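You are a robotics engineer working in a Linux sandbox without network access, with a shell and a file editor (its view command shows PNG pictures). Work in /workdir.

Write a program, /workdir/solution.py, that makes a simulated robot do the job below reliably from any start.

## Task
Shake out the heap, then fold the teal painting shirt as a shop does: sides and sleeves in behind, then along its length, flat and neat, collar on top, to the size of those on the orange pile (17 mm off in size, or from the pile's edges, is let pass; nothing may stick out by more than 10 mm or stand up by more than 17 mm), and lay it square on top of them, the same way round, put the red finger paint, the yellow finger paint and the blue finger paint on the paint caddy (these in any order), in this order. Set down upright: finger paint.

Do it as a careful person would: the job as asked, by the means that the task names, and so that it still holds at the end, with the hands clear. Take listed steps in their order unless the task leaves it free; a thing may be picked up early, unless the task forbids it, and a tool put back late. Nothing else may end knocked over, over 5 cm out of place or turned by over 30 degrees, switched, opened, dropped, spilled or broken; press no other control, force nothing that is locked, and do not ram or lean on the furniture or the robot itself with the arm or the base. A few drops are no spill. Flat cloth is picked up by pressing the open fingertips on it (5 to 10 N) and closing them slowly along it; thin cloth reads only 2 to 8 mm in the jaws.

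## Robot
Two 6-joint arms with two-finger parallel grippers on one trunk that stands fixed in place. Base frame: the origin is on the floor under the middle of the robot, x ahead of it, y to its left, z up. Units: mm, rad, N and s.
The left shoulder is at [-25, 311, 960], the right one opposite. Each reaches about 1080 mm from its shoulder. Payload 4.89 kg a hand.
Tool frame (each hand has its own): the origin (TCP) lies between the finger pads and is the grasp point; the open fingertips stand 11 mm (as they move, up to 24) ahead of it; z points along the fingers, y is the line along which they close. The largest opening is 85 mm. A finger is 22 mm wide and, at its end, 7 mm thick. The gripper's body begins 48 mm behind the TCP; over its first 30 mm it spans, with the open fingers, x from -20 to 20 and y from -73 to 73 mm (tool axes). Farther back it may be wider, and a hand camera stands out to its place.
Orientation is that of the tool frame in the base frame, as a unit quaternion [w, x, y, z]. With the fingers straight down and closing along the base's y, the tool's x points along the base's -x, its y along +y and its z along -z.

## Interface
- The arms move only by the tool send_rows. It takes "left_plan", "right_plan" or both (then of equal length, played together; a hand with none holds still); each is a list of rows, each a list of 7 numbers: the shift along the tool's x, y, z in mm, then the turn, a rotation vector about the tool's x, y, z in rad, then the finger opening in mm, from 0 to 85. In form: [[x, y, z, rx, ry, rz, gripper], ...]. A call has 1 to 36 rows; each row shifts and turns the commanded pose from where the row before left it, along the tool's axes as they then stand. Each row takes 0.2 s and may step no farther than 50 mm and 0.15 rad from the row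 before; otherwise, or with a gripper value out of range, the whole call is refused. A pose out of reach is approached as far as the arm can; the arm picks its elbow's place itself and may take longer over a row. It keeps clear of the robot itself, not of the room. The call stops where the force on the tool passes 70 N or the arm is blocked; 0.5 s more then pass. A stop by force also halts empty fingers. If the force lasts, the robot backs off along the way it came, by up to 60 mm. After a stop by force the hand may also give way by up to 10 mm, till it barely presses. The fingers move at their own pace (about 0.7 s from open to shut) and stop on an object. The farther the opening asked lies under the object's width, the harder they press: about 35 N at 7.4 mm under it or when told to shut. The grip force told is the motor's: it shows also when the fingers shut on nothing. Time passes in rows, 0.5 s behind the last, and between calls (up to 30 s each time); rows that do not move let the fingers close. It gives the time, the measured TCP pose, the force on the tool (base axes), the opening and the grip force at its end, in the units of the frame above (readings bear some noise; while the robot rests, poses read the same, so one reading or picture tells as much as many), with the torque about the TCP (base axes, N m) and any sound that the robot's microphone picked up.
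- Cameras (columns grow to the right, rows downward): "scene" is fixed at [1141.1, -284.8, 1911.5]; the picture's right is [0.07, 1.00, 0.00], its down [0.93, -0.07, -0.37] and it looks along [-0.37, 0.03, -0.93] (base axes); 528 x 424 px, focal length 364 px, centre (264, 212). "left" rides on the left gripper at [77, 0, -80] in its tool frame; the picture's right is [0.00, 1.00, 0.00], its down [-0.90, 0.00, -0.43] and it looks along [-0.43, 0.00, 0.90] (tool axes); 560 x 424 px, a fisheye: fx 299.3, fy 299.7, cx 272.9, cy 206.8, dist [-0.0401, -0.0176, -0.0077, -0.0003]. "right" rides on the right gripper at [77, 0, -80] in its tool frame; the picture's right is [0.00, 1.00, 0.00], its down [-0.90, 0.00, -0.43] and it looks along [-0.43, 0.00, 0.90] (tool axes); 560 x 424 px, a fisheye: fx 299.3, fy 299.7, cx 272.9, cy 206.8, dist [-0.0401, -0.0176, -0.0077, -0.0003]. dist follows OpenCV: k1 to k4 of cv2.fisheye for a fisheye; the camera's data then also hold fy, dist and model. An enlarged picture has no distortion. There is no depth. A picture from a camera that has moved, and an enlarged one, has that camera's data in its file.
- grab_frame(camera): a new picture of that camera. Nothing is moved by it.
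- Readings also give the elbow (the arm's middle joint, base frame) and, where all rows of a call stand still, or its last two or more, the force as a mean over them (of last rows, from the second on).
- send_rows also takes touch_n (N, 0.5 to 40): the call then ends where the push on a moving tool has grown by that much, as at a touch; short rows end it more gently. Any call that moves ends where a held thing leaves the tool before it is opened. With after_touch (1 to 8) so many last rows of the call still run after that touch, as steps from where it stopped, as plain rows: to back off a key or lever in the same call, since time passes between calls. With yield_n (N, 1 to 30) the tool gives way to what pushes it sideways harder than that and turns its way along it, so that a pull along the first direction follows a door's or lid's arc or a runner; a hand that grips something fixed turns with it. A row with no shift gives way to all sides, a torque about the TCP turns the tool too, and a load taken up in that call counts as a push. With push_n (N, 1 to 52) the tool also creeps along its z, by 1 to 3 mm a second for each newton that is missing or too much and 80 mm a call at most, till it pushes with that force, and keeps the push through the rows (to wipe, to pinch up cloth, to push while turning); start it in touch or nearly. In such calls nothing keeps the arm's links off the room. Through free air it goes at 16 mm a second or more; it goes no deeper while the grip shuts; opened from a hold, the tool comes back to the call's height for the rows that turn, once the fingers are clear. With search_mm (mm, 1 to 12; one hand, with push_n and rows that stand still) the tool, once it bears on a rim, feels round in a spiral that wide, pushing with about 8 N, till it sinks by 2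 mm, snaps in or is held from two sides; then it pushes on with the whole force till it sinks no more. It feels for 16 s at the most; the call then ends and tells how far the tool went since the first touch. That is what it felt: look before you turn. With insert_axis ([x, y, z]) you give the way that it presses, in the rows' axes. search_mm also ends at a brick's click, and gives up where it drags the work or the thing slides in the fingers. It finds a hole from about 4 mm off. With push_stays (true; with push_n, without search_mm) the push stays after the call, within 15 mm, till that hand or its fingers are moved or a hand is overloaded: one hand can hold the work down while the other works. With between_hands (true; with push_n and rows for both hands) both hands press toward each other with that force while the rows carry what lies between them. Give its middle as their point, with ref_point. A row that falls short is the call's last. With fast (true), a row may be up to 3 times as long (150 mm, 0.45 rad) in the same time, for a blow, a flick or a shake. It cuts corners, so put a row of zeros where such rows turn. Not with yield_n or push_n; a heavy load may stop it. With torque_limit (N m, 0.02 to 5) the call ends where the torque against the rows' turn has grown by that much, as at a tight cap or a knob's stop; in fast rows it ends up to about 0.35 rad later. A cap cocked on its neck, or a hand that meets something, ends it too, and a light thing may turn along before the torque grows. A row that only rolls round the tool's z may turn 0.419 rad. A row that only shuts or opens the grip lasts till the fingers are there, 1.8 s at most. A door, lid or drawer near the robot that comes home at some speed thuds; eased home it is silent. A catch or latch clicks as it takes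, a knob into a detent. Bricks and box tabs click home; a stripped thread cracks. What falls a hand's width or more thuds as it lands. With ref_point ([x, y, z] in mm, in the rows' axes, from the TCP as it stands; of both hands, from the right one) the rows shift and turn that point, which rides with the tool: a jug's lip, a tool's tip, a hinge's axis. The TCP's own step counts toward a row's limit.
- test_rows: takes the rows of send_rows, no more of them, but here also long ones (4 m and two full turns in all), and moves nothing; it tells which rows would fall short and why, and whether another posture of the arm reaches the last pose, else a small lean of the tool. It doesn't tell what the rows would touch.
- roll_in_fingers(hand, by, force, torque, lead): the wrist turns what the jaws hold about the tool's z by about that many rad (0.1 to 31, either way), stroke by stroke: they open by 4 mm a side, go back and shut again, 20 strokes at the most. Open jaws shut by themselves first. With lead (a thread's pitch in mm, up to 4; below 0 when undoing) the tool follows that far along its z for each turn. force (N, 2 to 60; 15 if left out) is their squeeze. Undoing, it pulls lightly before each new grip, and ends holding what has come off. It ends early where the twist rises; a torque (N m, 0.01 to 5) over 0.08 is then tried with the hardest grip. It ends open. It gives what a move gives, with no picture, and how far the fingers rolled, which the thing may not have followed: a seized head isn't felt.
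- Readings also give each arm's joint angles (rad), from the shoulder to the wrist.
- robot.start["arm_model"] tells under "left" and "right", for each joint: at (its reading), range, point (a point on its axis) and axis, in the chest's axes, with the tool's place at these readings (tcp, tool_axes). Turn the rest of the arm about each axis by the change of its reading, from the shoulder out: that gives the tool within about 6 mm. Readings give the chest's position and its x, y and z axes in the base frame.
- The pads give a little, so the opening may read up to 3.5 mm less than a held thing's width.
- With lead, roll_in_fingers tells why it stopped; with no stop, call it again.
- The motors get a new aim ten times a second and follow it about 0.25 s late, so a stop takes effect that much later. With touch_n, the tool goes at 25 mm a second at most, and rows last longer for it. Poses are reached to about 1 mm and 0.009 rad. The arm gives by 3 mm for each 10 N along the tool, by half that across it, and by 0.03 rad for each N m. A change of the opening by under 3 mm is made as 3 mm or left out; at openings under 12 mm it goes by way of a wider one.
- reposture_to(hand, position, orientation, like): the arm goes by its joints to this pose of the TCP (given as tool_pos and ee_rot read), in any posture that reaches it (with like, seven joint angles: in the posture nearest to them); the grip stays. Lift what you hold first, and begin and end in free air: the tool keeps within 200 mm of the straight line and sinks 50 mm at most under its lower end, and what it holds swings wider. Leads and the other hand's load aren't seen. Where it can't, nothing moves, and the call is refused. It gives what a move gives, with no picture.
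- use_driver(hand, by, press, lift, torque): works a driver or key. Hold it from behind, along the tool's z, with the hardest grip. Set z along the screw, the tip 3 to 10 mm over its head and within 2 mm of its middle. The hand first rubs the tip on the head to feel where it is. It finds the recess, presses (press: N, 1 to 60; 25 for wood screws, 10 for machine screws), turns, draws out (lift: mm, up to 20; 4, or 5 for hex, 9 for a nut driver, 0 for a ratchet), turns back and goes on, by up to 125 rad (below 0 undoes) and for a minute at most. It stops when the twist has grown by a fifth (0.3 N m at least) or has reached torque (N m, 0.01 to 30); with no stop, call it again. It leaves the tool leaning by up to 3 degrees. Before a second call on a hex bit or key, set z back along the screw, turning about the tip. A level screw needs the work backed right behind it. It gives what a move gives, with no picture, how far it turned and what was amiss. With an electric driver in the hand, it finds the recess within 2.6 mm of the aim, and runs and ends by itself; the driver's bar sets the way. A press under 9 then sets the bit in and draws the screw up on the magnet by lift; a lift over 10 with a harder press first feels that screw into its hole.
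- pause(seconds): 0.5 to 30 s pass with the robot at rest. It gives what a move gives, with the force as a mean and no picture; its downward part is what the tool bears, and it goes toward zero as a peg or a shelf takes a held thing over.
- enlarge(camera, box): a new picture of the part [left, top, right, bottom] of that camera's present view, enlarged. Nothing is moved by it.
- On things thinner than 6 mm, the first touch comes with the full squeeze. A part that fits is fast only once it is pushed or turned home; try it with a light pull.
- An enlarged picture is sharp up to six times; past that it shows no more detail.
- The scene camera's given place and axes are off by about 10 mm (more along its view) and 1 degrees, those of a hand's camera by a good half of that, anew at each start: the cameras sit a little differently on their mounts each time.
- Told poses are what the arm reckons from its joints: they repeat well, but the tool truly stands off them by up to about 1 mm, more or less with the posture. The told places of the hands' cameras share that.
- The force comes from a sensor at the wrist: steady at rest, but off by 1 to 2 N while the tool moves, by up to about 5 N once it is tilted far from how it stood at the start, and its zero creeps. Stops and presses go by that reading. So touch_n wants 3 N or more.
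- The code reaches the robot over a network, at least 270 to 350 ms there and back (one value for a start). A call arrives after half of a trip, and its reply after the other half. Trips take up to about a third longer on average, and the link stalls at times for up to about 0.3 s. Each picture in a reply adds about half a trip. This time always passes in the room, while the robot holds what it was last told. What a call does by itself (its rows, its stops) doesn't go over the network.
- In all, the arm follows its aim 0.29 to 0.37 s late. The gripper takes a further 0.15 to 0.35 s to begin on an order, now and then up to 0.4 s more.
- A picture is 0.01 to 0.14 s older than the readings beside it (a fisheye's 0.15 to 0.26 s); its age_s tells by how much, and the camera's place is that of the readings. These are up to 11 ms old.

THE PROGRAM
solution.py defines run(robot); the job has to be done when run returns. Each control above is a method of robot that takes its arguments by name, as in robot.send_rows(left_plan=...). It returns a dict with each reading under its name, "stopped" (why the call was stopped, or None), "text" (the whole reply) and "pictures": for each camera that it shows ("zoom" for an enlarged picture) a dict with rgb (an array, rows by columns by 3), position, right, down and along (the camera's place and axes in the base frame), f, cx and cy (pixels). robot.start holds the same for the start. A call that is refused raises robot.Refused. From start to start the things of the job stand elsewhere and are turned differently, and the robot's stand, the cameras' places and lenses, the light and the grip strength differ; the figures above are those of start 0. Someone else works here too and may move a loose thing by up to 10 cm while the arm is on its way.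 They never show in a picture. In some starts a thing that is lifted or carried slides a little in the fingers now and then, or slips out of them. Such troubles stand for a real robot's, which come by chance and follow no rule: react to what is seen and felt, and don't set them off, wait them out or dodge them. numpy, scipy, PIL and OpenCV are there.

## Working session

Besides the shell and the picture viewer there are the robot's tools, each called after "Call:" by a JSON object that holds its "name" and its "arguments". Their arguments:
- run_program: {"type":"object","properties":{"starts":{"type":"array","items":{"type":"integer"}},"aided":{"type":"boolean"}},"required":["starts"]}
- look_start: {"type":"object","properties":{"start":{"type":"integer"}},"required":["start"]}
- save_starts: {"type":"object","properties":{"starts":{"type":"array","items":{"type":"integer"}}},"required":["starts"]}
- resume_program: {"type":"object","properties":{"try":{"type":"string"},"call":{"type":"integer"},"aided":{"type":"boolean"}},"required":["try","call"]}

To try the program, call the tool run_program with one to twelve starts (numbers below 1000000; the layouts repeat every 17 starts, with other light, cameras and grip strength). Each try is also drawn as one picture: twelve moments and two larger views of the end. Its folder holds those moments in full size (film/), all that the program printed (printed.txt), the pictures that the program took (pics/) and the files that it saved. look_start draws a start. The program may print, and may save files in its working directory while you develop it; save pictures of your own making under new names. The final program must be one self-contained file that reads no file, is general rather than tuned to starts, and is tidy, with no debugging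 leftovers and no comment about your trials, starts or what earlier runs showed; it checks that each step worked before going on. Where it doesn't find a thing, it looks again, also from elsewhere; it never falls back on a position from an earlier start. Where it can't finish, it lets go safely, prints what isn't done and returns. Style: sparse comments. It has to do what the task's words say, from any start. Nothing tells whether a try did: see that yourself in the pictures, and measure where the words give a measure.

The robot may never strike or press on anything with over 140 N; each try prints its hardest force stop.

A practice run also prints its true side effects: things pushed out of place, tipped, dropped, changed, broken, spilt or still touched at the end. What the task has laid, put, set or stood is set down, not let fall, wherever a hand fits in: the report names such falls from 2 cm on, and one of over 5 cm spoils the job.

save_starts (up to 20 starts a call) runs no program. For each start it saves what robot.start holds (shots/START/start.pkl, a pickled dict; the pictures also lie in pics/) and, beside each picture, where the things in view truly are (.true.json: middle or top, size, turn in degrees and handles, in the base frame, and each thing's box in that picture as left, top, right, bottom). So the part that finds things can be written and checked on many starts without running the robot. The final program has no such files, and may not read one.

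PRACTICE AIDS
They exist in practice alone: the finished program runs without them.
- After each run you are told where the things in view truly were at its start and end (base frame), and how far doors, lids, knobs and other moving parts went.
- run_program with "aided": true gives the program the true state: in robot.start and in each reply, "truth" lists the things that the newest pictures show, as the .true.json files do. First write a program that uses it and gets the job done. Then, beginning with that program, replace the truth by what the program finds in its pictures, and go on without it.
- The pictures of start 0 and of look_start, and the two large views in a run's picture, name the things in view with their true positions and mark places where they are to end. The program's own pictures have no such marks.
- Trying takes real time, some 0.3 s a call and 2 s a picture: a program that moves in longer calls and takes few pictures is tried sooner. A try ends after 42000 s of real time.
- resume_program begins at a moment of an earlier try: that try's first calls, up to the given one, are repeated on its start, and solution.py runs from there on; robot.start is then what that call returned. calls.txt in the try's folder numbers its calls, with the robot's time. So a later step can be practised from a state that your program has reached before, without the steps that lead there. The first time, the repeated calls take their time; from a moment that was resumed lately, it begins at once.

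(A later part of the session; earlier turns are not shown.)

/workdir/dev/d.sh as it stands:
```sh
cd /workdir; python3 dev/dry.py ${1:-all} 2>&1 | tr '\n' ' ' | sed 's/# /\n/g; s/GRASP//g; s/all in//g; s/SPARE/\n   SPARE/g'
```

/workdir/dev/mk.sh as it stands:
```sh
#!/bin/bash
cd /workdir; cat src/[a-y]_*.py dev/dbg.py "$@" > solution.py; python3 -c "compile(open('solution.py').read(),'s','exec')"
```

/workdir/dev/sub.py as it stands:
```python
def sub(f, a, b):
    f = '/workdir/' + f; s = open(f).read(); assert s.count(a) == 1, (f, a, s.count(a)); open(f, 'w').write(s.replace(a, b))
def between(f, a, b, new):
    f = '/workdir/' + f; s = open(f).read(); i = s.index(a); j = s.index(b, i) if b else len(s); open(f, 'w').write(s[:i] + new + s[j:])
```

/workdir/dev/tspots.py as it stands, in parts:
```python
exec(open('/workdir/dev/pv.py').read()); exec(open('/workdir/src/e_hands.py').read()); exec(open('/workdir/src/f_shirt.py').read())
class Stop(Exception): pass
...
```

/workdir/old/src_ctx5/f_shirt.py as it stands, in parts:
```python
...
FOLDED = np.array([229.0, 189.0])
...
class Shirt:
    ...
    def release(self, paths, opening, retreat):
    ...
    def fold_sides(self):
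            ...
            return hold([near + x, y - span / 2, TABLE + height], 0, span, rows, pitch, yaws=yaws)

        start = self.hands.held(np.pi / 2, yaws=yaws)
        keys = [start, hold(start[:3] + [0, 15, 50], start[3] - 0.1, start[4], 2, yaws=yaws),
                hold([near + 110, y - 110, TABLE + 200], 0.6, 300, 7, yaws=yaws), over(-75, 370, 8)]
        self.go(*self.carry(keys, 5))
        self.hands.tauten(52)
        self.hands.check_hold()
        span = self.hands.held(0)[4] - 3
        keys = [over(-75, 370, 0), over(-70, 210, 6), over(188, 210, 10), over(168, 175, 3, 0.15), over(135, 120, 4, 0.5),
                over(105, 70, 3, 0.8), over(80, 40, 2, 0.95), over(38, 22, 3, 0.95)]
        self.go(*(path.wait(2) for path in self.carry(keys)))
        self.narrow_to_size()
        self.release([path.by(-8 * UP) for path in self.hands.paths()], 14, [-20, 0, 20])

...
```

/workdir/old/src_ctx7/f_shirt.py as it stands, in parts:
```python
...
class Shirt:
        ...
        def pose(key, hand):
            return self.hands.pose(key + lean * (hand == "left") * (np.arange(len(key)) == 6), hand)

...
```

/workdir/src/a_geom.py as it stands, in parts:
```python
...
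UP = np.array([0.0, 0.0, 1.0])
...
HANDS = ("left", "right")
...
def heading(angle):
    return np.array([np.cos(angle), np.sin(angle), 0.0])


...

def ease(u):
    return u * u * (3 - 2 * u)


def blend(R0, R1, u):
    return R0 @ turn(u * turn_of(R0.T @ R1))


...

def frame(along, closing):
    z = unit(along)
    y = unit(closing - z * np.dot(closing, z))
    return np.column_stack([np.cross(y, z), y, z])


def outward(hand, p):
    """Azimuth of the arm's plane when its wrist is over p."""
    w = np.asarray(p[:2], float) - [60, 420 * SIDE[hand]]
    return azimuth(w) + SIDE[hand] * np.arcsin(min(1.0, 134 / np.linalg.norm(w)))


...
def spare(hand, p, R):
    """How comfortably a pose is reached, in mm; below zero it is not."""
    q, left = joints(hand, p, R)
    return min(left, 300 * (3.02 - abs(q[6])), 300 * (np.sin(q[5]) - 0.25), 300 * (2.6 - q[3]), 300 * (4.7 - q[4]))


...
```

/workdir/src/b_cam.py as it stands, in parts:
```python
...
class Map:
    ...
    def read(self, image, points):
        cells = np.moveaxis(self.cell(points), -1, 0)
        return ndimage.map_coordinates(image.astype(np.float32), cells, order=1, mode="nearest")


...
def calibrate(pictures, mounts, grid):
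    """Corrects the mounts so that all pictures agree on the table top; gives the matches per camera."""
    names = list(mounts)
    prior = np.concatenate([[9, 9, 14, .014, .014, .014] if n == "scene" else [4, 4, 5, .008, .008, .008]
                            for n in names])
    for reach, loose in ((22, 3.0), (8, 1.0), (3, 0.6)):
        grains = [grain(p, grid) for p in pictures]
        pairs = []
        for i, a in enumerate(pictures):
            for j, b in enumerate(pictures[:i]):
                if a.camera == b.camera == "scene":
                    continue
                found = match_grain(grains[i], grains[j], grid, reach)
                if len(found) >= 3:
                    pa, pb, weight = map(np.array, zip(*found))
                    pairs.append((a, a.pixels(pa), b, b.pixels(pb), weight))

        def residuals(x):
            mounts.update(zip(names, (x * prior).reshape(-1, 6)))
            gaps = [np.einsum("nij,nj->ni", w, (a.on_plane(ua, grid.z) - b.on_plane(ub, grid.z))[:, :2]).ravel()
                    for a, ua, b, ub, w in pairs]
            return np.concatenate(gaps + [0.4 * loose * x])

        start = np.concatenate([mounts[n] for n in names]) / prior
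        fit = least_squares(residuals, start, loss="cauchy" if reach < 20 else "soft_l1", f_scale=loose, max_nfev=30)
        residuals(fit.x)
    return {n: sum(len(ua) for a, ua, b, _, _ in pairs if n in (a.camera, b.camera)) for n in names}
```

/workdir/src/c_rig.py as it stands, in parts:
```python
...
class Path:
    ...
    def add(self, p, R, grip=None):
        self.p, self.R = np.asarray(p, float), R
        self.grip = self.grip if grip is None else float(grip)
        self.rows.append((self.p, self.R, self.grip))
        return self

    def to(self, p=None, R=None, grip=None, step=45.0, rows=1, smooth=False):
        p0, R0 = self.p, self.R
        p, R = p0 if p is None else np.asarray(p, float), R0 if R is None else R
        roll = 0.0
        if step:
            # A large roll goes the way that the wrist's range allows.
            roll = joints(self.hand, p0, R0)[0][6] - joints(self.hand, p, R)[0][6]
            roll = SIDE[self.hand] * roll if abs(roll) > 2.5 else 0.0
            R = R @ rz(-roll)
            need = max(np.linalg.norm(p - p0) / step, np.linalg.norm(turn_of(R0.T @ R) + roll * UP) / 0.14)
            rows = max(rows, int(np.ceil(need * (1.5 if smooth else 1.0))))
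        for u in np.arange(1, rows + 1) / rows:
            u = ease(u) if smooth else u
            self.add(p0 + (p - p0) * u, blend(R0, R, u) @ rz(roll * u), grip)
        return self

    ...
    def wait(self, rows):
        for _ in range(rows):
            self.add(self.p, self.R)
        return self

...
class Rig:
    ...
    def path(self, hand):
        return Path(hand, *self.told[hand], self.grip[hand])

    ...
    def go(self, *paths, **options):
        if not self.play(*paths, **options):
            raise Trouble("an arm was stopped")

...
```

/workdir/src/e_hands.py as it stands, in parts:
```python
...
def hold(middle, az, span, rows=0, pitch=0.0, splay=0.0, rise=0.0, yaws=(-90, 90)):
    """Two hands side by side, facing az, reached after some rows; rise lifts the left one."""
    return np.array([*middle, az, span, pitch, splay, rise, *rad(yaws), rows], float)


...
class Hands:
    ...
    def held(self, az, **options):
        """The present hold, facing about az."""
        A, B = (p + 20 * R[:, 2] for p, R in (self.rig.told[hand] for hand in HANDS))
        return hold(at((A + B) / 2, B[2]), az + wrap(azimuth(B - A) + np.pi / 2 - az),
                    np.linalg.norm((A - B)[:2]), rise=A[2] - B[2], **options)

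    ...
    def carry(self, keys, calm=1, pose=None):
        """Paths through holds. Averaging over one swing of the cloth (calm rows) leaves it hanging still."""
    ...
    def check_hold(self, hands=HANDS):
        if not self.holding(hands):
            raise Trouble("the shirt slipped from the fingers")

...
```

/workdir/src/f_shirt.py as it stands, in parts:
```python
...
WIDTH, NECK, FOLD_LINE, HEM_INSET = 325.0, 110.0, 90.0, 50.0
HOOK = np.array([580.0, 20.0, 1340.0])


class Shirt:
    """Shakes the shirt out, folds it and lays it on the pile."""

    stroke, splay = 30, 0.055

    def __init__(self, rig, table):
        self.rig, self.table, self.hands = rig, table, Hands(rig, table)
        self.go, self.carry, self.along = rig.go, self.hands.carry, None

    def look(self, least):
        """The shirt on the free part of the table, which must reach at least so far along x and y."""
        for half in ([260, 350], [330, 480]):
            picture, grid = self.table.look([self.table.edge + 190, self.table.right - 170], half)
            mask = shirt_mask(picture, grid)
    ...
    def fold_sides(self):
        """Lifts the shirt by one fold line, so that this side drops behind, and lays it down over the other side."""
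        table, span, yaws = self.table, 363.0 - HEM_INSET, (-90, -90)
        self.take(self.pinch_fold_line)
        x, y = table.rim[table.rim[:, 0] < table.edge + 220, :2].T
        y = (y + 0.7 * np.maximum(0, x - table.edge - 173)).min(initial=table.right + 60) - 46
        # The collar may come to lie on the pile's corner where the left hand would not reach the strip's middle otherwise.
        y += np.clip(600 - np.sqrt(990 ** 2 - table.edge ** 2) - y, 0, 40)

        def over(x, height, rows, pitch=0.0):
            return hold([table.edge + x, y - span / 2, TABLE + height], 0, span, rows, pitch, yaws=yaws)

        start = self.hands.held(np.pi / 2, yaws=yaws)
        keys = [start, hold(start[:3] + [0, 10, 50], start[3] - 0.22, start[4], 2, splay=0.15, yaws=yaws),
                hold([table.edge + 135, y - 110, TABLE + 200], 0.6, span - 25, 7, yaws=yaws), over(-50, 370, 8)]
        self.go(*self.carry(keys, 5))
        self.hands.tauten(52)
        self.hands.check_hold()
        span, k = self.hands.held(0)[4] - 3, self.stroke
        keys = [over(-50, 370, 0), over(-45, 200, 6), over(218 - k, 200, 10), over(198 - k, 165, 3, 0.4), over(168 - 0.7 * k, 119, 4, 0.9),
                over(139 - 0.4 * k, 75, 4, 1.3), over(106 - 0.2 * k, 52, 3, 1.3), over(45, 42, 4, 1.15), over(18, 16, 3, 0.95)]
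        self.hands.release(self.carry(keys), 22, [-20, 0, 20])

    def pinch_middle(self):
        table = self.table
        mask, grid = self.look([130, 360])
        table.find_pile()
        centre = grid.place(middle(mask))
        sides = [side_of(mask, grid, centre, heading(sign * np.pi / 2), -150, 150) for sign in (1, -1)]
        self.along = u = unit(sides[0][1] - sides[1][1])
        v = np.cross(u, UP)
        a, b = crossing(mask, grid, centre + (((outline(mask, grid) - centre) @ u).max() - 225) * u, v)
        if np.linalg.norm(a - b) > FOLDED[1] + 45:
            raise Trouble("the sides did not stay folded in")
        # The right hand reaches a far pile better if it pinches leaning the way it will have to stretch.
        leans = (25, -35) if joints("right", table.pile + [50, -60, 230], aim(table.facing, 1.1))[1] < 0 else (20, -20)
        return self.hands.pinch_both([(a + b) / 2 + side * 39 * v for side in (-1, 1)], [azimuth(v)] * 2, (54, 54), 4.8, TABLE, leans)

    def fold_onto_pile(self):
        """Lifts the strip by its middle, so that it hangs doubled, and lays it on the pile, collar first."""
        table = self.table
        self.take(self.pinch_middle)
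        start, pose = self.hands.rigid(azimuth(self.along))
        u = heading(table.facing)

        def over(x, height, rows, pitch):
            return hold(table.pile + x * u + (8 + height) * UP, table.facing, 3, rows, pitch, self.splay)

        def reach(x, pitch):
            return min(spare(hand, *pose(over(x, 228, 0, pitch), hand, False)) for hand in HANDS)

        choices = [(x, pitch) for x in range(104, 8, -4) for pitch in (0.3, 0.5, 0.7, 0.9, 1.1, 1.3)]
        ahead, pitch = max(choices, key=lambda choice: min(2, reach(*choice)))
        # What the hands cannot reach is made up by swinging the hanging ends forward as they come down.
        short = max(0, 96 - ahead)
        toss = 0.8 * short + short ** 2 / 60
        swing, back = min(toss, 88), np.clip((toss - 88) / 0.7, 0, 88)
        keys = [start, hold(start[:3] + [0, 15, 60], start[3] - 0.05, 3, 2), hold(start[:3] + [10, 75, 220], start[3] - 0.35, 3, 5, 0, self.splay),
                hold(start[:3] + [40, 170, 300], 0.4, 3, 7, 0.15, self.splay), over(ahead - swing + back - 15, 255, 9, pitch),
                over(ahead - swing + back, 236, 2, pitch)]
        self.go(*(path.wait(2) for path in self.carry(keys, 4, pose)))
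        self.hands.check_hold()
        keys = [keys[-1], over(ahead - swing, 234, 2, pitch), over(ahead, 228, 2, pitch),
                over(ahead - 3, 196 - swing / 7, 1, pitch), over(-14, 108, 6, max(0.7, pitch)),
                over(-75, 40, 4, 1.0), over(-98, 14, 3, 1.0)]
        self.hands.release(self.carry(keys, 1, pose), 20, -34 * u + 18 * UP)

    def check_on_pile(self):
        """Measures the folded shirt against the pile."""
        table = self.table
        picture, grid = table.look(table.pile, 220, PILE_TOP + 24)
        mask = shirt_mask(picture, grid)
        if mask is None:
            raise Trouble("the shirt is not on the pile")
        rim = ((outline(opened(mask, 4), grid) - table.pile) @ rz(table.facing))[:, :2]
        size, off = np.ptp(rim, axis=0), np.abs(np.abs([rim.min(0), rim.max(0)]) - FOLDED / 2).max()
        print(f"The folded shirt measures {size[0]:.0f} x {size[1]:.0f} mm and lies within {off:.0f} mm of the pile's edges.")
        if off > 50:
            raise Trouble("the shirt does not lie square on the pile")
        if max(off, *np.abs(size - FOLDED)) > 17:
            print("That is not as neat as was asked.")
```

```bash
cd /workdir; python3 - <<'E'
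exec(open('/workdir/dev/sub.py').read())
f='src/f_shirt.py'
sub(f, '''    stroke, splay = 30, 0.055

''', '')
sub(f, '''        span, k = self.hands.held(0)[4] - 3, self.stroke
        keys = [over(-50, 370, 0), over(-45, 200, 6), over(218 - k, 200, 10), over(198 - k, 165, 3, 0.4), over(168 - 0.7 * k, 119, 4, 0.9),
                over(139 - 0.4 * k, 75, 4, 1.3), over(106 - 0.2 * k, 52, 3, 1.3), over(45, 42, 4, 1.15), over(18, 16, 3, 0.95)]
''', '''        span = self.hands.held(0)[4] - 3
        keys = [over(-50, 370, 0), over(-45, 200, 6), over(188, 200, 10), over(168, 165, 3, 0.4), over(147, 119, 4, 0.9),
                over(127, 75, 4, 1.3), over(100, 52, 3, 1.3), over(45, 42, 4, 1.15), over(18, 16, 3, 0.95)]
''')
sub(f, ".max() - 225) * u, v)", ".max() - FOLDED[0]) * u, v)")
between(f, "        u = heading(table.facing)\n\n        def over(x, height, rows, pitch):", "    def check_on_pile", '''        u, splay = heading(table.facing), SPLAY

        def over(x, height, rows, pitch):
            return hold(table.pile + x * u + (8 + height) * UP, table.facing, 3, rows, pitch, splay)

        def reach(x, pitch):
            return min(spare(hand, *pose(over(x, 231, 0, pitch), hand, False)) for hand in HANDS)

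        choices = [(x, pitch) for x in range(104, 8, -4) for pitch in (0.3, 0.5, 0.7, 0.9, 1.1, 1.3)]
        ahead, pitch = max(choices, key=lambda choice: min(2, reach(*choice)))
        # What the hands cannot reach is made up by swinging the hanging ends forward as they come down.
        short = max(0, 96 - ahead)
        toss = 0.8 * short + short ** 2 / 60
        swing, back = min(toss, 88), np.clip((toss - 88) / 0.7, 0, 88)
        splay *= 1 - swing / 220
        keys = [start, hold(start[:3] + [0, 15, 60], start[3] - 0.05, 3, 2), hold(start[:3] + [10, 75, 220], start[3] - 0.35, 3, 5, 0, splay),
                hold(start[:3] + [40, 170, 300], 0.4, 3, 7, 0.15, splay), over(ahead - swing + back - 15, 258, 9, pitch),
                over(ahead - swing + back, 239, 2, pitch)]
        self.go(*(path.wait(2) for path in self.carry(keys, 4, pose)))
        self.hands.check_hold()
        keys = [keys[-1], over(ahead - swing, 237, 2, pitch), over(ahead, 231, 2, pitch),
                over(ahead - 3, 199 - swing / 7, 1, pitch), over(-15, 109, 6, max(0.7, pitch)),
                over(-77, 40, 4, 1.0), over(-100, 14, 3, 1.0)]
        self.hands.release(self.carry(keys, 1, pose), 20, -34 * u + 18 * UP)

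''')
sub(f, "HOOK = np.array([580.0, 20.0, 1340.0])\n", "HOOK = np.array([580.0, 20.0, 1340.0])\nSPLAY = 0.05  # the hands turn inward by this much, so that the hanging sides stay closed\n")
E
grep -n "frame(\|ease(\|smooth=\|blend(\|calibrate(\|NECK\|rise\b" src/*.py | grep -v "^src/a_geom.py.*def" | head -30; grep -h "ahead" runs/034_*/log.txt | tr '\n' ' '; dev/mk.sh dev/e15.py; time dev/d.sh
```

```text
src/b_cam.py:147:def calibrate(pictures, mounts, grid):
src/c_rig.py:15:    def to(self, p=None, R=None, grip=None, step=45.0, rows=1, smooth=False):
src/c_rig.py:27:            u = ease(u) if smooth else u
src/c_rig.py:28:            self.add(p0 + (p - p0) * u, blend(R0, R, u) @ rz(roll * u), grip)
src/d_table.py:33:        calibrate(pictures, rig.mounts, Map([880, right - 60], [340, 620], TABLE, 2.0))
src/e_hands.py:8:def hold(middle, az, span, rows=0, pitch=0.0, splay=0.0, rise=0.0, yaws=(-90, 90)):
src/e_hands.py:9:    """Two hands side by side, facing az, reached after some rows; rise lifts the left one."""
src/e_hands.py:10:    return np.array([*middle, az, span, pitch, splay, rise, *rad(yaws), rows], float)
src/e_hands.py:38:        az, span, pitch, splay, rise = key[3:8]
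src/e_hands.py:39:        P = key[:3] + heading(az + np.pi / 2) * SIDE[hand] * span / 2 + UP * rise * (hand == "left")
src/e_hands.py:52:                    np.linalg.norm((A - B)[:2]), rise=A[2] - B[2], **options)
src/e_hands.py:164:    def release(self, paths, opening, retreat, withdraw=0.0):
src/f_shirt.py:3:WIDTH, NECK, FOLD_LINE, HEM_INSET = 325.0, 110.0, 90.0, 50.0
src/f_shirt.py:29:            self.hands.release(self.rig.paths(), 45, 20 * UP)
src/f_shirt.py:114:        self.hands.release(self.carry(keys), 40, [0, 0, 30])
src/f_shirt.py:138:        self.hands.release(self.carry(keys), 40, [15, 0, 0], 35)
src/f_shirt.py:151:            shoulder = crossing(mask, grid, right + (line - NECK / 2) * across, np.cross(UP, across))[0]
src/f_shirt.py:179:        self.hands.release(self.carry(keys), 22, [-20, 0, 20])
src/f_shirt.py:224:        self.hands.release(self.carry(keys, 1, pose), 20, -34 * u + 18 * UP)
  ahead 104 pitch 0.5   ahead 68 pitch 1.1   ahead 92 pitch 1.1   ahead 104 pitch 1.3   ahead 64 pitch 1.1   ahead 104 pitch 0.5   ahead 104 pitch 0.5   ahead 68 pitch 1.3   ahead 104 pitch 0.9   ahead 104 pitch 0.3   ahead 76 pitch 1.1   ahead 32 pitch 1.1 
0 t 245   tilts [25, 30]   ahead 104 pitch 0.5  blue [ 30. 180.]  red [ 20. 180.]  yellow [20.  0.] 
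1 t 246   tilts [25, 30]   ahead 60 pitch 1.1  blue [ 30. 180.]  yellow [40.  0.]  red [ 10. 180.] 
2 t 246   tilts [25, 30]   ahead 96 pitch 1.1  blue [20.  0.]  yellow [ 20. 180.]  red [0. 0.] 
3 t 247     
   SPARE gap fold_sides -12 3 / 21 [705, -343, 808] [925, -382, 809]  tilts [40, 20]   ahead 100 pitch 1.1    
   SPARE table fold_onto_pile left 76 17 / 52  blue [20.  0.]  red [ 20. 180.]  yellow [10.  0.] 
4 t 247   tilts [25, 30]   ahead 84 pitch 1.1  blue [ 10. 180.]  red [10.  0.]  yellow [0. 0.] 
5 t 255   tilts [45, 20]   ahead 104 pitch 0.5  blue [30.  0.]  yellow [ 30. 180.]  red [40.  0.] 
6 t 245   tilts [40, 20]   ahead 104 pitch 0.5    
   SPARE table fold_onto_pile left 70 17 / 50  blue [ 40. 180.]  red [40.  0.]  yellow [ 20. 180.] 
7 t 250   tilts [25, 30]   ahead 52 pitch 1.1  blue [20.  0.]  red [ 20. 180.]  yellow [10.  0.] 
8 t 245   tilts [25, 30]   ahead 104 pitch 0.5  blue [ 20. 180.]  yellow [10.  0.]  red [0. 0.] 
9 t 243   tilts [25, 30]   ahead 104 pitch 0.7  blue [ 10. 180.]  yellow [10.  0.]  red [ 10. 180.] 
10 t 239   tilts [25, 30]   ahead 104 pitch 0.7  blue [ 20. 180.]  yellow [ 10. 180.]  red [10.  0.] 
11 t 248   tilts [30, 25]   ahead 104 pitch 0.5  blue [ 30. 180.]  red [ 40. 180.]  yellow [30.  0.] 
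12 t 246   tilts [30, 25]   ahead 104 pitch 0.3  blue [20.  0.]  red [ 10. 180.]  yellow [10.  0.] 
13 t 248   tilts [25, 30]   ahead 64 pitch 1.1  blue [30.  0.]  red [ 20. 180.]  yellow [20.  0.] 
14 t 245   tilts [25, 30]   ahead 104 pitch 0.5  blue [ 20. 180.]  yellow [10.  0.]  red [0. 0.] 
15 t 243   tilts [25, 30]   ahead 104 pitch 1.1  blue [10.  0.]  red [ 10. 180.]  yellow [10.  0.] 
16 t 244   tilts [30, 25]   ahead 44 pitch 1.1  blue [ 20. 180.]  yellow [10.  0.]  red [ 10. 180.] 
real	2m50.006s
user	2m45.336s
sys	0m1.023s
```

```bash
cd /workdir; grep "SPARE" runs/03[234]_*/log.txt | cut -c1-150; cat > dev/unused.py <<'E'
import ast, re, sys
s = open(sys.argv[1]).read(); t = ast.parse(s)
names = set()
for n in ast.walk(t):
    if isinstance(n, (ast.FunctionDef, ast.ClassDef)): names.add(n.name)
    if isinstance(n, ast.Name) and isinstance(n.ctx, ast.Store): names.add(n.id)
    if isinstance(n, ast.Attribute) and isinstance(n.ctx, ast.Store): names.add(n.attr)
    if isinstance(n, ast.alias): names.add(n.asname or n.name)
    if isinstance(n, ast.arg): names.add(n.arg)
for k in sorted(names):
    if len(re.findall(r'\b' + k + r'\b', s)) < 2: print('once', k)
for f in [n for n in ast.walk(t) if isinstance(n, ast.FunctionDef)]:
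    st = {n.id for n in ast.walk(f) if isinstance(n, ast.Name) and isinstance(n.ctx, ast.Store)} | {a.arg for a in f.args.args}
    ld = {n.id for n in ast.walk(f) if isinstance(n, ast.Name) and isinstance(n.ctx, ast.Load)}
    if st - ld - {'_', 'self'}: print(f.name, st - ld - {'_', 'self'})
    if not re.search(r'(?<!def )\b' + f.name + r'\b(?![^"\n]*""")', s.replace('def ' + f.name, '')) and not f.name.startswith('__'): print('uncalled', f.name)
print(max(map(len, s.split('\n'))), len(s.split('\n')))
E
cat src/[a-z]_*.py > /tmp/f.py; python3 dev/unused.py /tmp/f.py; grep -ln "frame(\|smooth=\|ease(" dev/*.py
```

```text
runs/032_start238/log.txt:   SPARE gap fold_onto_pile -19 8 / 32 [649, -313, 982] [736, -329, 985]
runs/032_start239/log.txt:   SPARE gap fold_onto_pile -2 4 / 7 [701, -111, 763] [780, -111, 763]
runs/032_start239/log.txt:   SPARE gap fold_onto_pile -2 0 / 2 [701, -111, 760] [780, -111, 761]
runs/032_start239/log.txt:   SPARE gap fold_onto_pile -2 0 / 8 [701, -111, 760] [780, -111, 761]
runs/032_start239/log.txt:   SPARE gap fold_onto_pile -4 8 / 32 [703, -87, 988] [783, -103, 984]
runs/032_start241/log.txt:   SPARE gap fold_sides 0 4 / 21 [699, -308, 831] [928, -382, 833]
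runs/032_start243/log.txt:   SPARE gap fold_sides -16 4 / 21 [644, -360, 830] [893, -429, 832]
runs/032_start243/log.txt:   SPARE table fold_sides left 78 26 / 69
runs/032_start247/log.txt:   SPARE gap fold_onto_pile -6 7 / 32 [648, -305, 962] [732, -318, 963]
runs/032_start250/log.txt:   SPARE gap fold_onto_pile -21 8 / 32 [652, -336, 989] [734, -352, 983]
runs/032_start251/log.txt:   SPARE gap fold_onto_pile -1 4 / 32 [694, -106, 874] [776, -108, 874]
runs/032_start254/log.txt:   SPARE gap fold_onto_pile 0 8 / 32 [693, -71, 983] [778, -87, 984]
runs/033_start256/log.txt:   SPARE table fold_onto_pile right 77 17 / 49
runs/033_start259/log.txt:   SPARE table fold_onto_pile right 78 17 / 48
runs/033_start263/log.txt:   SPARE gap fold_onto_pile -19 6 / 30 [653, -255, 938] [724, -269, 936]
runs/033_start266/log.txt:   SPARE gap fold_onto_pile 0 6 / 30 [655, -287, 938] [735, -312, 937]
runs/034_start275/log.txt:   SPARE gap fold_sides -4 4 / 21 [703, -308, 830] [934, -380, 832]
runs/034_start278/log.txt:   SPARE gap fold_sides -1 4 / 21 [652, -354, 830] [886, -423, 831]
uncalled frame
uncalled run
142 1404
dev/dry.py
dev/e13.py
dev/e14.py
dev/e2.py
dev/e3.py
dev/e7.py
dev/lib0.py
dev/x1.py
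dev/x5.py
```

```bash
cd /workdir; python3 - <<'E'
exec(open('/workdir/dev/sub.py').read())
between('src/a_geom.py', 'def ease(u):', 'def blend', '')
between('src/a_geom.py', 'def frame(along', 'def outward', '')
sub('src/c_rig.py', ', rows=1, smooth=False):', ', rows=1):')
sub('src/c_rig.py', 'int(np.ceil(need * (1.5 if smooth else 1.0))))', 'int(np.ceil(need)))')
sub('src/c_rig.py', '            u = ease(u) if smooth else u\n', '')
sub('src/b_cam.py', '; gives the matches per camera."""', '."""')
sub('src/b_cam.py', '''    return {n: sum(len(ua) for a, ua, b, _, _ in pairs if n in (a.camera, b.camera)) for n in names}
''', '')
E
grep -n "frame(\|ease(" dev/dry.py dev/hook.py | head -5; grep -n "calibrate" dev/hook.py dev/dry.py; dev/mk.sh dev/e15.py; dev/d.sh 6; dev/d.sh 16; echo
```

```text
dev/dry.py:19:    def grab_frame(f, camera): return dict(f.st, pictures={camera: f.start['pictures'][camera]})
dev/hook.py:1:calibrate = lambda *a: None

6 t 245   tilts [40, 20]   ahead 104 pitch 0.5    
   SPARE table fold_onto_pile left 70 17 / 50  blue [ 40. 180.]  red [40.  0.]  yellow [ 20. 180.] 
16 t 244   tilts [30, 25]   ahead 44 pitch 1.1  blue [ 20. 180.]  yellow [10.  0.]  red [ 10. 180.] 
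```

Call:
{"name": "run_program", "arguments": {"starts": [290,291,292,293,295,296,302,305,307,313,319,322], "aided": true}}

```text
start 290: the program ran to its end; ended at 317 s after 127 calls; force stops 0; side effects: none; picture: runs/035_start290/film.png
truly, at the start (base frame, mm): teal painting shirt middle [866.0, 495.0, 772.0], its own corners (two of the hem, then the upper outer ends) [[781.0, 479.0, 742.0], [858.0, 499.0, 741.0], [914.0, 396.0, 741.0], [809.0, 568.0, 741.0]], the middle of its top edge [956.0, 467.0, 742.0], 20% lying open; finger paint middle [833.0, -443.0, 772.0], turned -97.0 degrees; paint caddy middle [1002.0, -512.0, 761.0], turned -17.0 degrees; finger paint middle [825.0, -535.0, 772.0], turned -80.0 degrees; finger paint middle [757.0, -474.0, 772.0], turned -97.0 degrees; paint board middle [868.0, -489.0, 743.0], turned -97.0 degrees
truly, at the end (base frame, mm): teal painting shirt middle [915.0, 198.0, 796.0], its own corners (two of the hem, then the upper outer ends) [[988.0, 246.0, 793.0], [999.0, 175.0, 798.0], [964.0, 229.0, 797.0], [977.0, 164.0, 798.0]], the middle of its top edge [1022.0, 191.0, 783.0], 27% lying open; finger paint middle [970.0, -534.0, 777.0], turned -94.0 degrees; paint caddy middle [1002.0, -512.0, 761.0], turned -17.0 degrees; finger paint middle [1025.0, -547.0, 777.0], turned -80.0 degrees; finger paint middle [1040.0, -496.0, 777.0], turned -94.0 degrees; paint board middle [868.0, -489.0, 743.0], turned -97.0 degrees; folded painting shirt middle [926.0, 199.0, 771.0], turned -89.0 degrees; folded painting shirt middle [936.0, 191.0, 750.0], turned -92.0 degrees
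The folded shirt measures 228 x 201 mm and lies within 13 mm of the pile's edges.

start 291: the program ran to its end; ended at 332 s after 126 calls; force stops 0; side effects: none; picture: runs/035_start291/film.png
truly, at the start (base frame, mm): teal painting shirt middle [747.0, 443.0, 772.0], its own corners (two of the hem, then the upper outer ends) [[660.0, 436.0, 742.0], [739.0, 448.0, 741.0], [785.0, 340.0, 741.0], [697.0, 522.0, 741.0]], the middle of its top edge [833.0, 407.0, 742.0], 21% lying open; finger paint middle [770.0, -502.0, 772.0], turned -99.0 degrees; paint caddy middle [947.0, -587.0, 761.0], turned -26.0 degrees; finger paint middle [768.0, -584.0, 772.0], turned 72.0 degrees; finger paint middle [692.0, -531.0, 772.0], turned -99.0 degrees; paint board middle [803.0, -550.0, 743.0], turned -99.0 degrees; folded painting shirt middle [907.0, 173.0, 771.0], turned -84.0 degrees; folded painting shirt middle [921.0, 169.0, 750.0], turned -87.0 degrees
truly, at the end (base frame, mm): teal painting shirt middle [899.0, 169.0, 797.0], its own corners (two of the hem, then the upper outer ends) [[964.0, 228.0, 805.0], [984.0, 156.0, 792.0], [953.0, 199.0, 796.0], [944.0, 117.0, 805.0]], the middle of its top edge [1001.0, 180.0, 783.0], 26% lying open; finger paint middle [934.0, -551.0, 779.0], turned -92.0 degrees; paint caddy middle [949.0, -588.0, 761.0], turned -26.0 degrees; finger paint middle [966.0, -626.0, 775.0], turned 74.0 degrees; finger paint middle [990.0, -576.0, 774.0], turned -115.0 degrees; paint board middle [803.0, -550.0, 743.0], turned -99.0 degrees
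The folded shirt measures 226 x 190 mm and lies within 7 mm of the pile's edges.

start 292: the program ran to its end; ended at 350 s after 133 calls; force stops 0; side effects: none; picture: runs/035_start292/film.png
truly, at the start (base frame, mm): teal painting shirt middle [861.0, 192.0, 772.0], its own corners (two of the hem, then the upper outer ends) [[777.0, 173.0, 742.0], [853.0, 195.0, 741.0], [914.0, 95.0, 741.0], [801.0, 263.0, 741.0]], the middle of its top edge [952.0, 168.0, 742.0], 20% lying open; finger paint middle [779.0, -731.0, 772.0], turned -67.0 degrees; paint caddy middle [933.0, -715.0, 761.0], turned 94.0 degrees; finger paint middle [807.0, -811.0, 772.0], turned -67.0 degrees; finger paint middle [726.0, -816.0, 772.0], turned 31.0 degrees
truly, at the end (base frame, mm): teal painting shirt middle [896.0, -95.0, 796.0], its own corners (two of the hem, then the upper outer ends) [[993.0, -57.0, 802.0], [981.0, -131.0, 796.0], [960.0, -64.0, 803.0], [937.0, -146.0, 798.0]], the middle of its top edge [1003.0, -100.0, 783.0], 26% lying open; finger paint middle [965.0, -741.0, 777.0], turned -58.0 degrees; paint caddy middle [933.0, -715.0, 761.0], turned 94.0 degrees; finger paint middle [960.0, -683.0, 777.0], turned -46.0 degrees; finger paint middle [909.0, -746.0, 777.0], turned 41.0 degrees; paint board middle [833.0, -754.0, 743.0], turned -67.0 degrees; folded painting shirt middle [900.0, -96.0, 771.0], turned -97.0 degrees; folded painting shirt middle [909.0, -111.0, 750.0], turned -100.0 degrees
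The folded shirt measures 230 x 193 mm and lies within 3 mm of the pile's edges.

start 293: the program ran to its end; ended at 313 s after 125 calls; force stops 0; side effects: none; picture: runs/035_start293/film.png
truly, at the start (base frame, mm): teal painting shirt middle [735.0, 435.0, 772.0], its own corners (two of the hem, then the upper outer ends) [[650.0, 420.0, 742.0], [727.0, 438.0, 741.0], [783.0, 335.0, 741.0], [678.0, 509.0, 741.0]], the middle of its top edge [824.0, 406.0, 742.0], 21% lying open; finger paint middle [741.0, -501.0, 772.0], turned -84.0 degrees; paint caddy middle [944.0, -533.0, 760.0], turned 70.0 degrees; finger paint middle [744.0, -585.0, 772.0], turned -84.0 degrees; finger paint middle [673.0, -548.0, 772.0], turned -84.0 degrees; paint board middle [785.0, -539.0, 743.0], turned -84.0 degrees
truly, at the end (base frame, mm): teal painting shirt middle [917.0, 178.0, 797.0], its own corners (two of the hem, then the upper outer ends) [[992.0, 238.0, 795.0], [1007.0, 169.0, 791.0], [971.0, 209.0, 786.0], [980.0, 139.0, 804.0]], the middle of its top edge [1024.0, 193.0, 783.0], 27% lying open; finger paint middle [983.0, -513.0, 774.0], turned -143.0 degrees; paint caddy middle [944.0, -533.0, 760.0], turned 70.0 degrees; finger paint middle [930.0, -496.0, 777.0], turned -81.0 degrees; finger paint middle [963.0, -569.0, 775.0], turned -78.0 degrees; paint board middle [785.0, -539.0, 743.0], turned -84.0 degrees
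The folded shirt measures 229 x 200 mm and lies within 12 mm of the pile's edges.

start 295: the program ran to its end; ended at 315 s after 125 calls; force stops 0; side effects: none; picture: runs/035_start295/film.png
truly, at the start (base frame, mm): teal painting shirt middle [748.0, 143.0, 772.0], its own corners (two of the hem, then the upper outer ends) [[663.0, 130.0, 742.0], [740.0, 147.0, 741.0], [793.0, 42.0, 741.0], [694.0, 218.0, 741.0]], the middle of its top edge [837.0, 112.0, 742.0], 20% lying open; finger paint middle [736.0, -816.0, 772.0], turned -80.0 degrees; paint caddy middle [917.0, -851.0, 761.0], turned 50.0 degrees; finger paint middle [746.0, -899.0, 772.0], turned -80.0 degrees; finger paint middle [643.0, -857.0, 772.0], turned -31.0 degrees
truly, at the end (base frame, mm): teal painting shirt middle [891.0, -111.0, 797.0], its own corners (two of the hem, then the upper outer ends) [[966.0, -47.0, 806.0], [985.0, -124.0, 786.0], [933.0, -74.0, 793.0], [942.0, -151.0, 805.0]], the middle of its top edge [996.0, -91.0, 783.0], 27% lying open; finger paint middle [921.0, -892.0, 777.0], turned -80.0 degrees; paint caddy middle [917.0, -851.0, 761.0], turned 50.0 degrees; finger paint middle [919.0, -813.0, 777.0], turned -65.0 degrees; finger paint middle [959.0, -846.0, 777.0], turned -17.0 degrees; paint board middle [783.0, -850.0, 743.0], turned -80.0 degrees; folded painting shirt middle [894.0, -112.0, 771.0], turned -80.0 degrees
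The folded shirt measures 230 x 192 mm and lies within 4 mm of the pile's edges.

start 296: the program ran to its end; ended at 358 s after 137 calls; force stops 0; side effects: none; picture: runs/035_start296/film.png
truly, at the start (base frame, mm): teal painting shirt middle [791.0, 491.0, 772.0], its own corners (two of the hem, then the upper outer ends) [[707.0, 469.0, 742.0], [783.0, 494.0, 741.0], [847.0, 396.0, 741.0], [728.0, 560.0, 741.0]], the middle of its top edge [883.0, 470.0, 742.0], 20% lying open; finger paint middle [820.0, -420.0, 772.0], turned 118.0 degrees; paint caddy middle [992.0, -460.0, 761.0], turned -66.0 degrees; finger paint middle [828.0, -525.0, 772.0], turned 102.0 degrees; finger paint middle [718.0, -490.0, 772.0], turned 100.0 degrees; folded painting shirt middle [901.0, 204.0, 771.0], turned -76.0 degrees; paint board middle [861.0, -464.0, 743.0], turned -75.0 degrees; folded painting shirt middle [915.0, 205.0, 750.0], turned -79.0 degrees
truly, at the end (base frame, mm): teal painting shirt middle [893.0, 199.0, 799.0], its own corners (two of the hem, then the upper outer ends) [[941.0, 248.0, 798.0], [974.0, 204.0, 787.0], [948.0, 247.0, 792.0], [956.0, 165.0, 810.0]], the middle of its top edge [996.0, 211.0, 783.0], 26% lying open; finger paint middle [1007.0, -423.0, 777.0], turned 121.0 degrees; paint caddy middle [992.0, -459.0, 761.0], turned -66.0 degrees; finger paint middle [956.0, -445.0, 777.0], turned 103.0 degrees; finger paint middle [1024.0, -475.0, 777.0], turned 54.0 degrees; paint board middle [861.0, -464.0, 743.0], turned -75.0 degrees; folded painting shirt middle [901.0, 204.0, 771.0], turned -76.0 degrees; folded painting shirt middle [915.0, 205.0, 750.0], turned -79.0 degrees
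The folded shirt measures 219 x 200 mm and lies within 18 mm of the pile's edges.
That is not as neat as was asked.

start 302: the program ran to its end; ended at 313 s after 126 calls; force stops 0; side effects: none; picture: runs/035_start302/film.png
truly, at the start (base frame, mm): teal painting shirt middle [854.0, 490.0, 772.0], its own corners (two of the hem, then the upper outer ends) [[768.0, 479.0, 742.0], [846.0, 494.0, 741.0], [897.0, 388.0, 741.0], [801.0, 566.0, 741.0]], the middle of its top edge [942.0, 457.0, 742.0], 20% lying open; finger paint middle [808.0, -417.0, 772.0], turned -67.0 degrees; paint caddy middle [1007.0, -501.0, 759.0], turned 119.0 degrees; finger paint middle [836.0, -497.0, 772.0], turned -67.0 degrees; finger paint middle [758.0, -482.0, 772.0], turned -67.0 degrees
truly, at the end (base frame, mm): teal painting shirt middle [877.0, 234.0, 798.0], its own corners (two of the hem, then the upper outer ends) [[920.0, 281.0, 807.0], [964.0, 223.0, 788.0], [919.0, 274.0, 800.0], [946.0, 203.0, 806.0]], the middle of its top edge [985.0, 241.0, 787.0], 27% lying open; finger paint middle [997.0, -538.0, 773.0], turned -125.0 degrees; paint caddy middle [1007.0, -501.0, 759.0], turned 119.0 degrees; finger paint middle [1018.0, -462.0, 777.0], turned -59.0 degrees; finger paint middle [1044.0, -510.0, 773.0], turned -48.0 degrees; paint board middle [861.0, -441.0, 743.0], turned -67.0 degrees; folded painting shirt middle [883.0, 233.0, 771.0], turned -85.0 degrees; folded painting shirt middle [897.0, 230.0, 750.0], turned -87.0 degrees
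The folded shirt measures 235 x 194 mm and lies within 6 mm of the pile's edges.

start 305: the program ran to its end; ended at 378 s after 140 calls; force stops 0; side effects: none; picture: runs/035_start305/film.png
truly, at the start (base frame, mm): teal painting shirt middle [788.0, 496.0, 772.0], its own corners (two of the hem, then the upper outer ends) [[703.0, 483.0, 742.0], [780.0, 500.0, 741.0], [833.0, 395.0, 741.0], [733.0, 571.0, 741.0]], the middle of its top edge [877.0, 465.0, 742.0], 20% lying open; finger paint middle [869.0, -434.0, 772.0], turned -81.0 degrees; paint caddy middle [958.0, -512.0, 761.0], turned -107.0 degrees; finger paint middle [826.0, -516.0, 772.0], turned -107.0 degrees; finger paint middle [751.0, -435.0, 772.0], turned -127.0 degrees; paint board middle [881.0, -489.0, 743.0], turned -107.0 degrees; folded painting shirt middle [945.0, 218.0, 771.0], turned -106.0 degrees; folded painting shirt middle [952.0, 207.0, 750.0], turned -108.0 degrees
truly, at the end (base frame, mm): teal painting shirt middle [934.0, 220.0, 798.0], its own corners (two of the hem, then the upper outer ends) [[1003.0, 239.0, 798.0], [998.0, 196.0, 788.0], [979.0, 253.0, 798.0], [1002.0, 172.0, 796.0]], the middle of its top edge [1046.0, 183.0, 783.0], 27% lying open; finger paint middle [995.0, -494.0, 777.0], turned -66.0 degrees; paint caddy middle [958.0, -512.0, 761.0], turned -107.0 degrees; finger paint middle [943.0, -477.0, 777.0], turned -118.0 degrees; finger paint middle [975.0, -550.0, 777.0], turned -132.0 degrees; paint board middle [881.0, -489.0, 743.0], turned -107.0 degrees; folded painting shirt middle [946.0, 218.0, 771.0], turned -106.0 degrees
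The folded shirt measures 225 x 193 mm and lies within 4 mm of the pile's edges.

start 307: the program ran to its end; ended at 340 s after 135 calls; force stops 0; side effects: none; picture: runs/035_start307/film.png
truly, at the start (base frame, mm): teal painting shirt middle [866.0, 495.0, 772.0], its own corners (two of the hem, then the upper outer ends) [[781.0, 479.0, 742.0], [858.0, 499.0, 741.0], [914.0, 396.0, 741.0], [809.0, 568.0, 741.0]], the middle of its top edge [956.0, 467.0, 742.0], 20% lying open; finger paint middle [833.0, -443.0, 772.0], turned -97.0 degrees; paint caddy middle [1002.0, -512.0, 761.0], turned -17.0 degrees; finger paint middle [825.0, -535.0, 772.0], turned -80.0 degrees; finger paint middle [757.0, -474.0, 772.0], turned -97.0 degrees; paint board middle [868.0, -489.0, 743.0], turned -97.0 degrees
truly, at the end (base frame, mm): teal painting shirt middle [917.0, 200.0, 799.0], its own corners (two of the hem, then the upper outer ends) [[980.0, 293.0, 798.0], [995.0, 180.0, 789.0], [956.0, 221.0, 810.0], [969.0, 150.0, 813.0]], the middle of its top edge [1017.0, 202.0, 783.0], 26% lying open; finger paint middle [1023.0, -547.0, 777.0], turned -88.0 degrees; paint caddy middle [1002.0, -512.0, 761.0], turned -17.0 degrees; finger paint middle [970.0, -530.0, 777.0], turned -84.0 degrees; finger paint middle [1041.0, -495.0, 777.0], turned -84.0 degrees; paint board middle [868.0, -489.0, 743.0], turned -97.0 degrees; folded painting shirt middle [925.0, 198.0, 771.0], turned -90.0 degrees; folded painting shirt middle [936.0, 190.0, 750.0], turned -92.0 degrees
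The folded shirt measures 223 x 190 mm and lies within 6 mm of the pile's edges.

start 313: the program ran to its end; ended at 316 s after 127 calls; force stops 0; side effects: none; picture: runs/035_start313/film.png
truly, at the start (base frame, mm): teal painting shirt middle [791.0, 491.0, 772.0], its own corners (two of the hem, then the upper outer ends) [[707.0, 469.0, 742.0], [783.0, 494.0, 741.0], [847.0, 396.0, 741.0], [728.0, 560.0, 741.0]], the middle of its top edge [883.0, 470.0, 742.0], 20% lying open; finger paint middle [820.0, -420.0, 772.0], turned 118.0 degrees; paint caddy middle [992.0, -460.0, 761.0], turned -66.0 degrees; finger paint middle [828.0, -525.0, 772.0], turned 102.0 degrees; finger paint middle [718.0, -490.0, 772.0], turned 100.0 degrees; folded painting shirt middle [901.0, 204.0, 771.0], turned -76.0 degrees; paint board middle [861.0, -464.0, 743.0], turned -75.0 degrees; folded painting shirt middle [915.0, 205.0, 750.0], turned -79.0 degrees
truly, at the end (base frame, mm): teal painting shirt middle [895.0, 204.0, 797.0], its own corners (two of the hem, then the upper outer ends) [[965.0, 260.0, 797.0], [984.0, 202.0, 789.0], [932.0, 251.0, 798.0], [959.0, 177.0, 804.0]], the middle of its top edge [999.0, 228.0, 783.0], 27% lying open; finger paint middle [1005.0, -423.0, 777.0], turned 118.0 degrees; paint caddy middle [992.0, -460.0, 761.0], turned -66.0 degrees; finger paint middle [971.0, -499.0, 777.0], turned 108.0 degrees; finger paint middle [1025.0, -475.0, 777.0], turned 77.0 degrees; paint board middle [861.0, -464.0, 743.0], turned -75.0 degrees; folded painting shirt middle [902.0, 204.0, 771.0], turned -76.0 degrees; folded painting shirt middle [915.0, 205.0, 750.0], turned -79.0 degrees
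The folded shirt measures 225 x 193 mm and lies within 4 mm of the pile's edges.

start 319: the program ran to its end; ended at 329 s after 127 calls; force stops 0; side effects: none; picture: runs/035_start319/film.png
truly, at the start (base frame, mm): teal painting shirt middle [854.0, 490.0, 772.0], its own corners (two of the hem, then the upper outer ends) [[768.0, 479.0, 742.0], [846.0, 494.0, 741.0], [897.0, 388.0, 741.0], [801.0, 566.0, 741.0]], the middle of its top edge [942.0, 457.0, 742.0], 20% lying open; finger paint middle [808.0, -417.0, 772.0], turned -67.0 degrees; paint caddy middle [1007.0, -501.0, 759.0], turned 119.0 degrees; finger paint middle [836.0, -497.0, 772.0], turned -67.0 degrees; finger paint middle [758.0, -482.0, 772.0], turned -67.0 degrees
truly, at the end (base frame, mm): teal painting shirt middle [876.0, 239.0, 799.0], its own corners (two of the hem, then the upper outer ends) [[937.0, 319.0, 807.0], [937.0, 178.0, 808.0], [917.0, 258.0, 800.0], [934.0, 209.0, 818.0]], the middle of its top edge [977.0, 250.0, 783.0], 26% lying open; finger paint middle [1021.0, -462.0, 777.0], turned -65.0 degrees; paint caddy middle [1007.0, -501.0, 759.0], turned 119.0 degrees; finger paint middle [996.0, -543.0, 773.0], turned -63.0 degrees; finger paint middle [1047.0, -509.0, 773.0], turned -63.0 degrees; paint board middle [861.0, -441.0, 743.0], turned -67.0 degrees; folded painting shirt middle [883.0, 233.0, 771.0], turned -85.0 degrees; folded painting shirt middle [896.0, 229.0, 750.0], turned -87.0 degrees
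The folded shirt measures 222 x 203 mm and lies within 13 mm of the pile's edges.

start 322: the program ran to its end; ended at 320 s after 125 calls; force stops 0; side effects: none; picture: runs/035_start322/film.png
truly, at the start (base frame, mm): teal painting shirt middle [788.0, 496.0, 772.0], its own corners (two of the hem, then the upper outer ends) [[703.0, 483.0, 742.0], [780.0, 500.0, 741.0], [833.0, 395.0, 741.0], [733.0, 571.0, 741.0]], the middle of its top edge [877.0, 465.0, 742.0], 20% lying open; finger paint middle [869.0, -434.0, 772.0], turned -81.0 degrees; paint caddy middle [958.0, -512.0, 761.0], turned -107.0 degrees; finger paint middle [826.0, -516.0, 772.0], turned -107.0 degrees; finger paint middle [751.0, -435.0, 772.0], turned -127.0 degrees; paint board middle [881.0, -489.0, 743.0], turned -107.0 degrees
truly, at the end (base frame, mm): teal painting shirt middle [929.0, 222.0, 799.0], its own corners (two of the hem, then the upper outer ends) [[986.0, 251.0, 802.0], [990.0, 191.0, 789.0], [968.0, 238.0, 800.0], [979.0, 176.0, 797.0]], the middle of its top edge [1034.0, 177.0, 783.0], 27% lying open; finger paint middle [941.0, -476.0, 777.0], turned -80.0 degrees; paint caddy middle [958.0, -512.0, 761.0], turned -107.0 degrees; finger paint middle [993.0, -491.0, 777.0], turned -123.0 degrees; finger paint middle [974.0, -547.0, 777.0], turned -137.0 degrees; paint board middle [881.0, -489.0, 743.0], turned -107.0 degrees; folded painting shirt middle [945.0, 218.0, 771.0], turned -106.0 degrees
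The folded shirt measures 226 x 193 mm and lies within 7 mm of the pile's edges.
```

```bash
cd /workdir; python3 dev/an.py 35 - 0.8; grep -h "ahead" runs/035_*/log.txt | tr '\n' ' '; grep "SPARE\|SHORT" runs/035_*/log.txt | cut -c1-140
```

```text
290  | w [167,165,163] h0h1t2t3n [45,102,20,143,86] top 766 | x -116..113 229x203 81/-83 90/-98 94/-106 tips 65 n -10 top 819 med 808
291  | w [165,165,170] h0h1t2t3n [46,110,31,141,83] top 769 | x -118..108 226x191 79/-80 85/-93 82/-100 tips 81 n -3 top 822 med 810
292  | w [156,161,159] h0h1t2t3n [34,91,14,133,73] top 782 | x -114..118 232x193 88/-74 90/-81 100/-93 tips 84 n 9 top 818 med 810
293  | w [168,165,171] h0h1t2t3n [48,119,24,152,85] top 769 | x -114..115 229x199 77/-77 84/-94 92/-106 tips 71 n -4 top 820 med 809
295  | w [169,171,171] h0h1t2t3n [54,107,28,125,85] top 777 | x -109..122 231x191 87/-82 92/-87 96/-93 tips 77 n 3 top 820 med 811
296  | w [168,165,160] h0h1t2t3n [63,89,20,131,89] top 771 | x -111..109 220x199 80/-78 83/-95 83/-112 tips 81 n -16 top 826 med 813
302  | w [169,170,183] h0h1t2t3n [59,123,27,135,89] top 770 | x -115..122 237x193 82/-87 91/-91 97/-94 tips 73 n -1 top 824 med 807
305  | w [162,162,162] h0h1t2t3n [51,97,12,128,85] top 767 | x -114..114 228x193 76/-81 90/-89 97/-95 tips 72 n -6 top 821 med 811
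307  | w [169,168,170] h0h1t2t3n [62,112,27,145,79] top 773 | x -112..112 224x190 84/-80 94/-87 99/-89 tips 71 n 4 top 826 med 812
313  | w [170,168,172] h0h1t2t3n [53,122,27,133,93] top 770 | x -114..112 226x192 84/-80 89/-90 97/-95 tips 78 n -0 top 819 med 810
319  | w [165,164,167] h0h1t2t3n [56,99,26,116,74] top 773 | x -110..113 223x202 92/-79 102/-79 111/-91 tips 50 n 9 top 826 med 815
322  | w [165,161,173] h0h1t2t3n [51,118,33,126,89] top 766 | x -115..113 228x193 76/-82 91/-96 87/-101 tips 57 n -15 top 828 med 810
  ahead 64 pitch 1.1   ahead 92 pitch 1.1   ahead 104 pitch 1.1   ahead 64 pitch 1.1   ahead 104 pitch 0.5   ahead 60 pitch 1.1   ahead 76 pitch 1.1   ahead 40 pitch 1.1   ahead 64 pitch 1.1   ahead 64 pitch 1.1   ahead 76 pitch 1.1   ahead 32 pitch 1.1 runs/035_start292/log.txt:   SPARE gap fold_sides -3 4 / 21 [705, -314, 830] [934, -375, 831]
runs/035_start305/log.txt:   SPARE fold_onto_pile right 12 / 15 1 [775, -89, 851] [0.23 1.35 0.   0.08 0.92 1.46 0.2 ] 1
```

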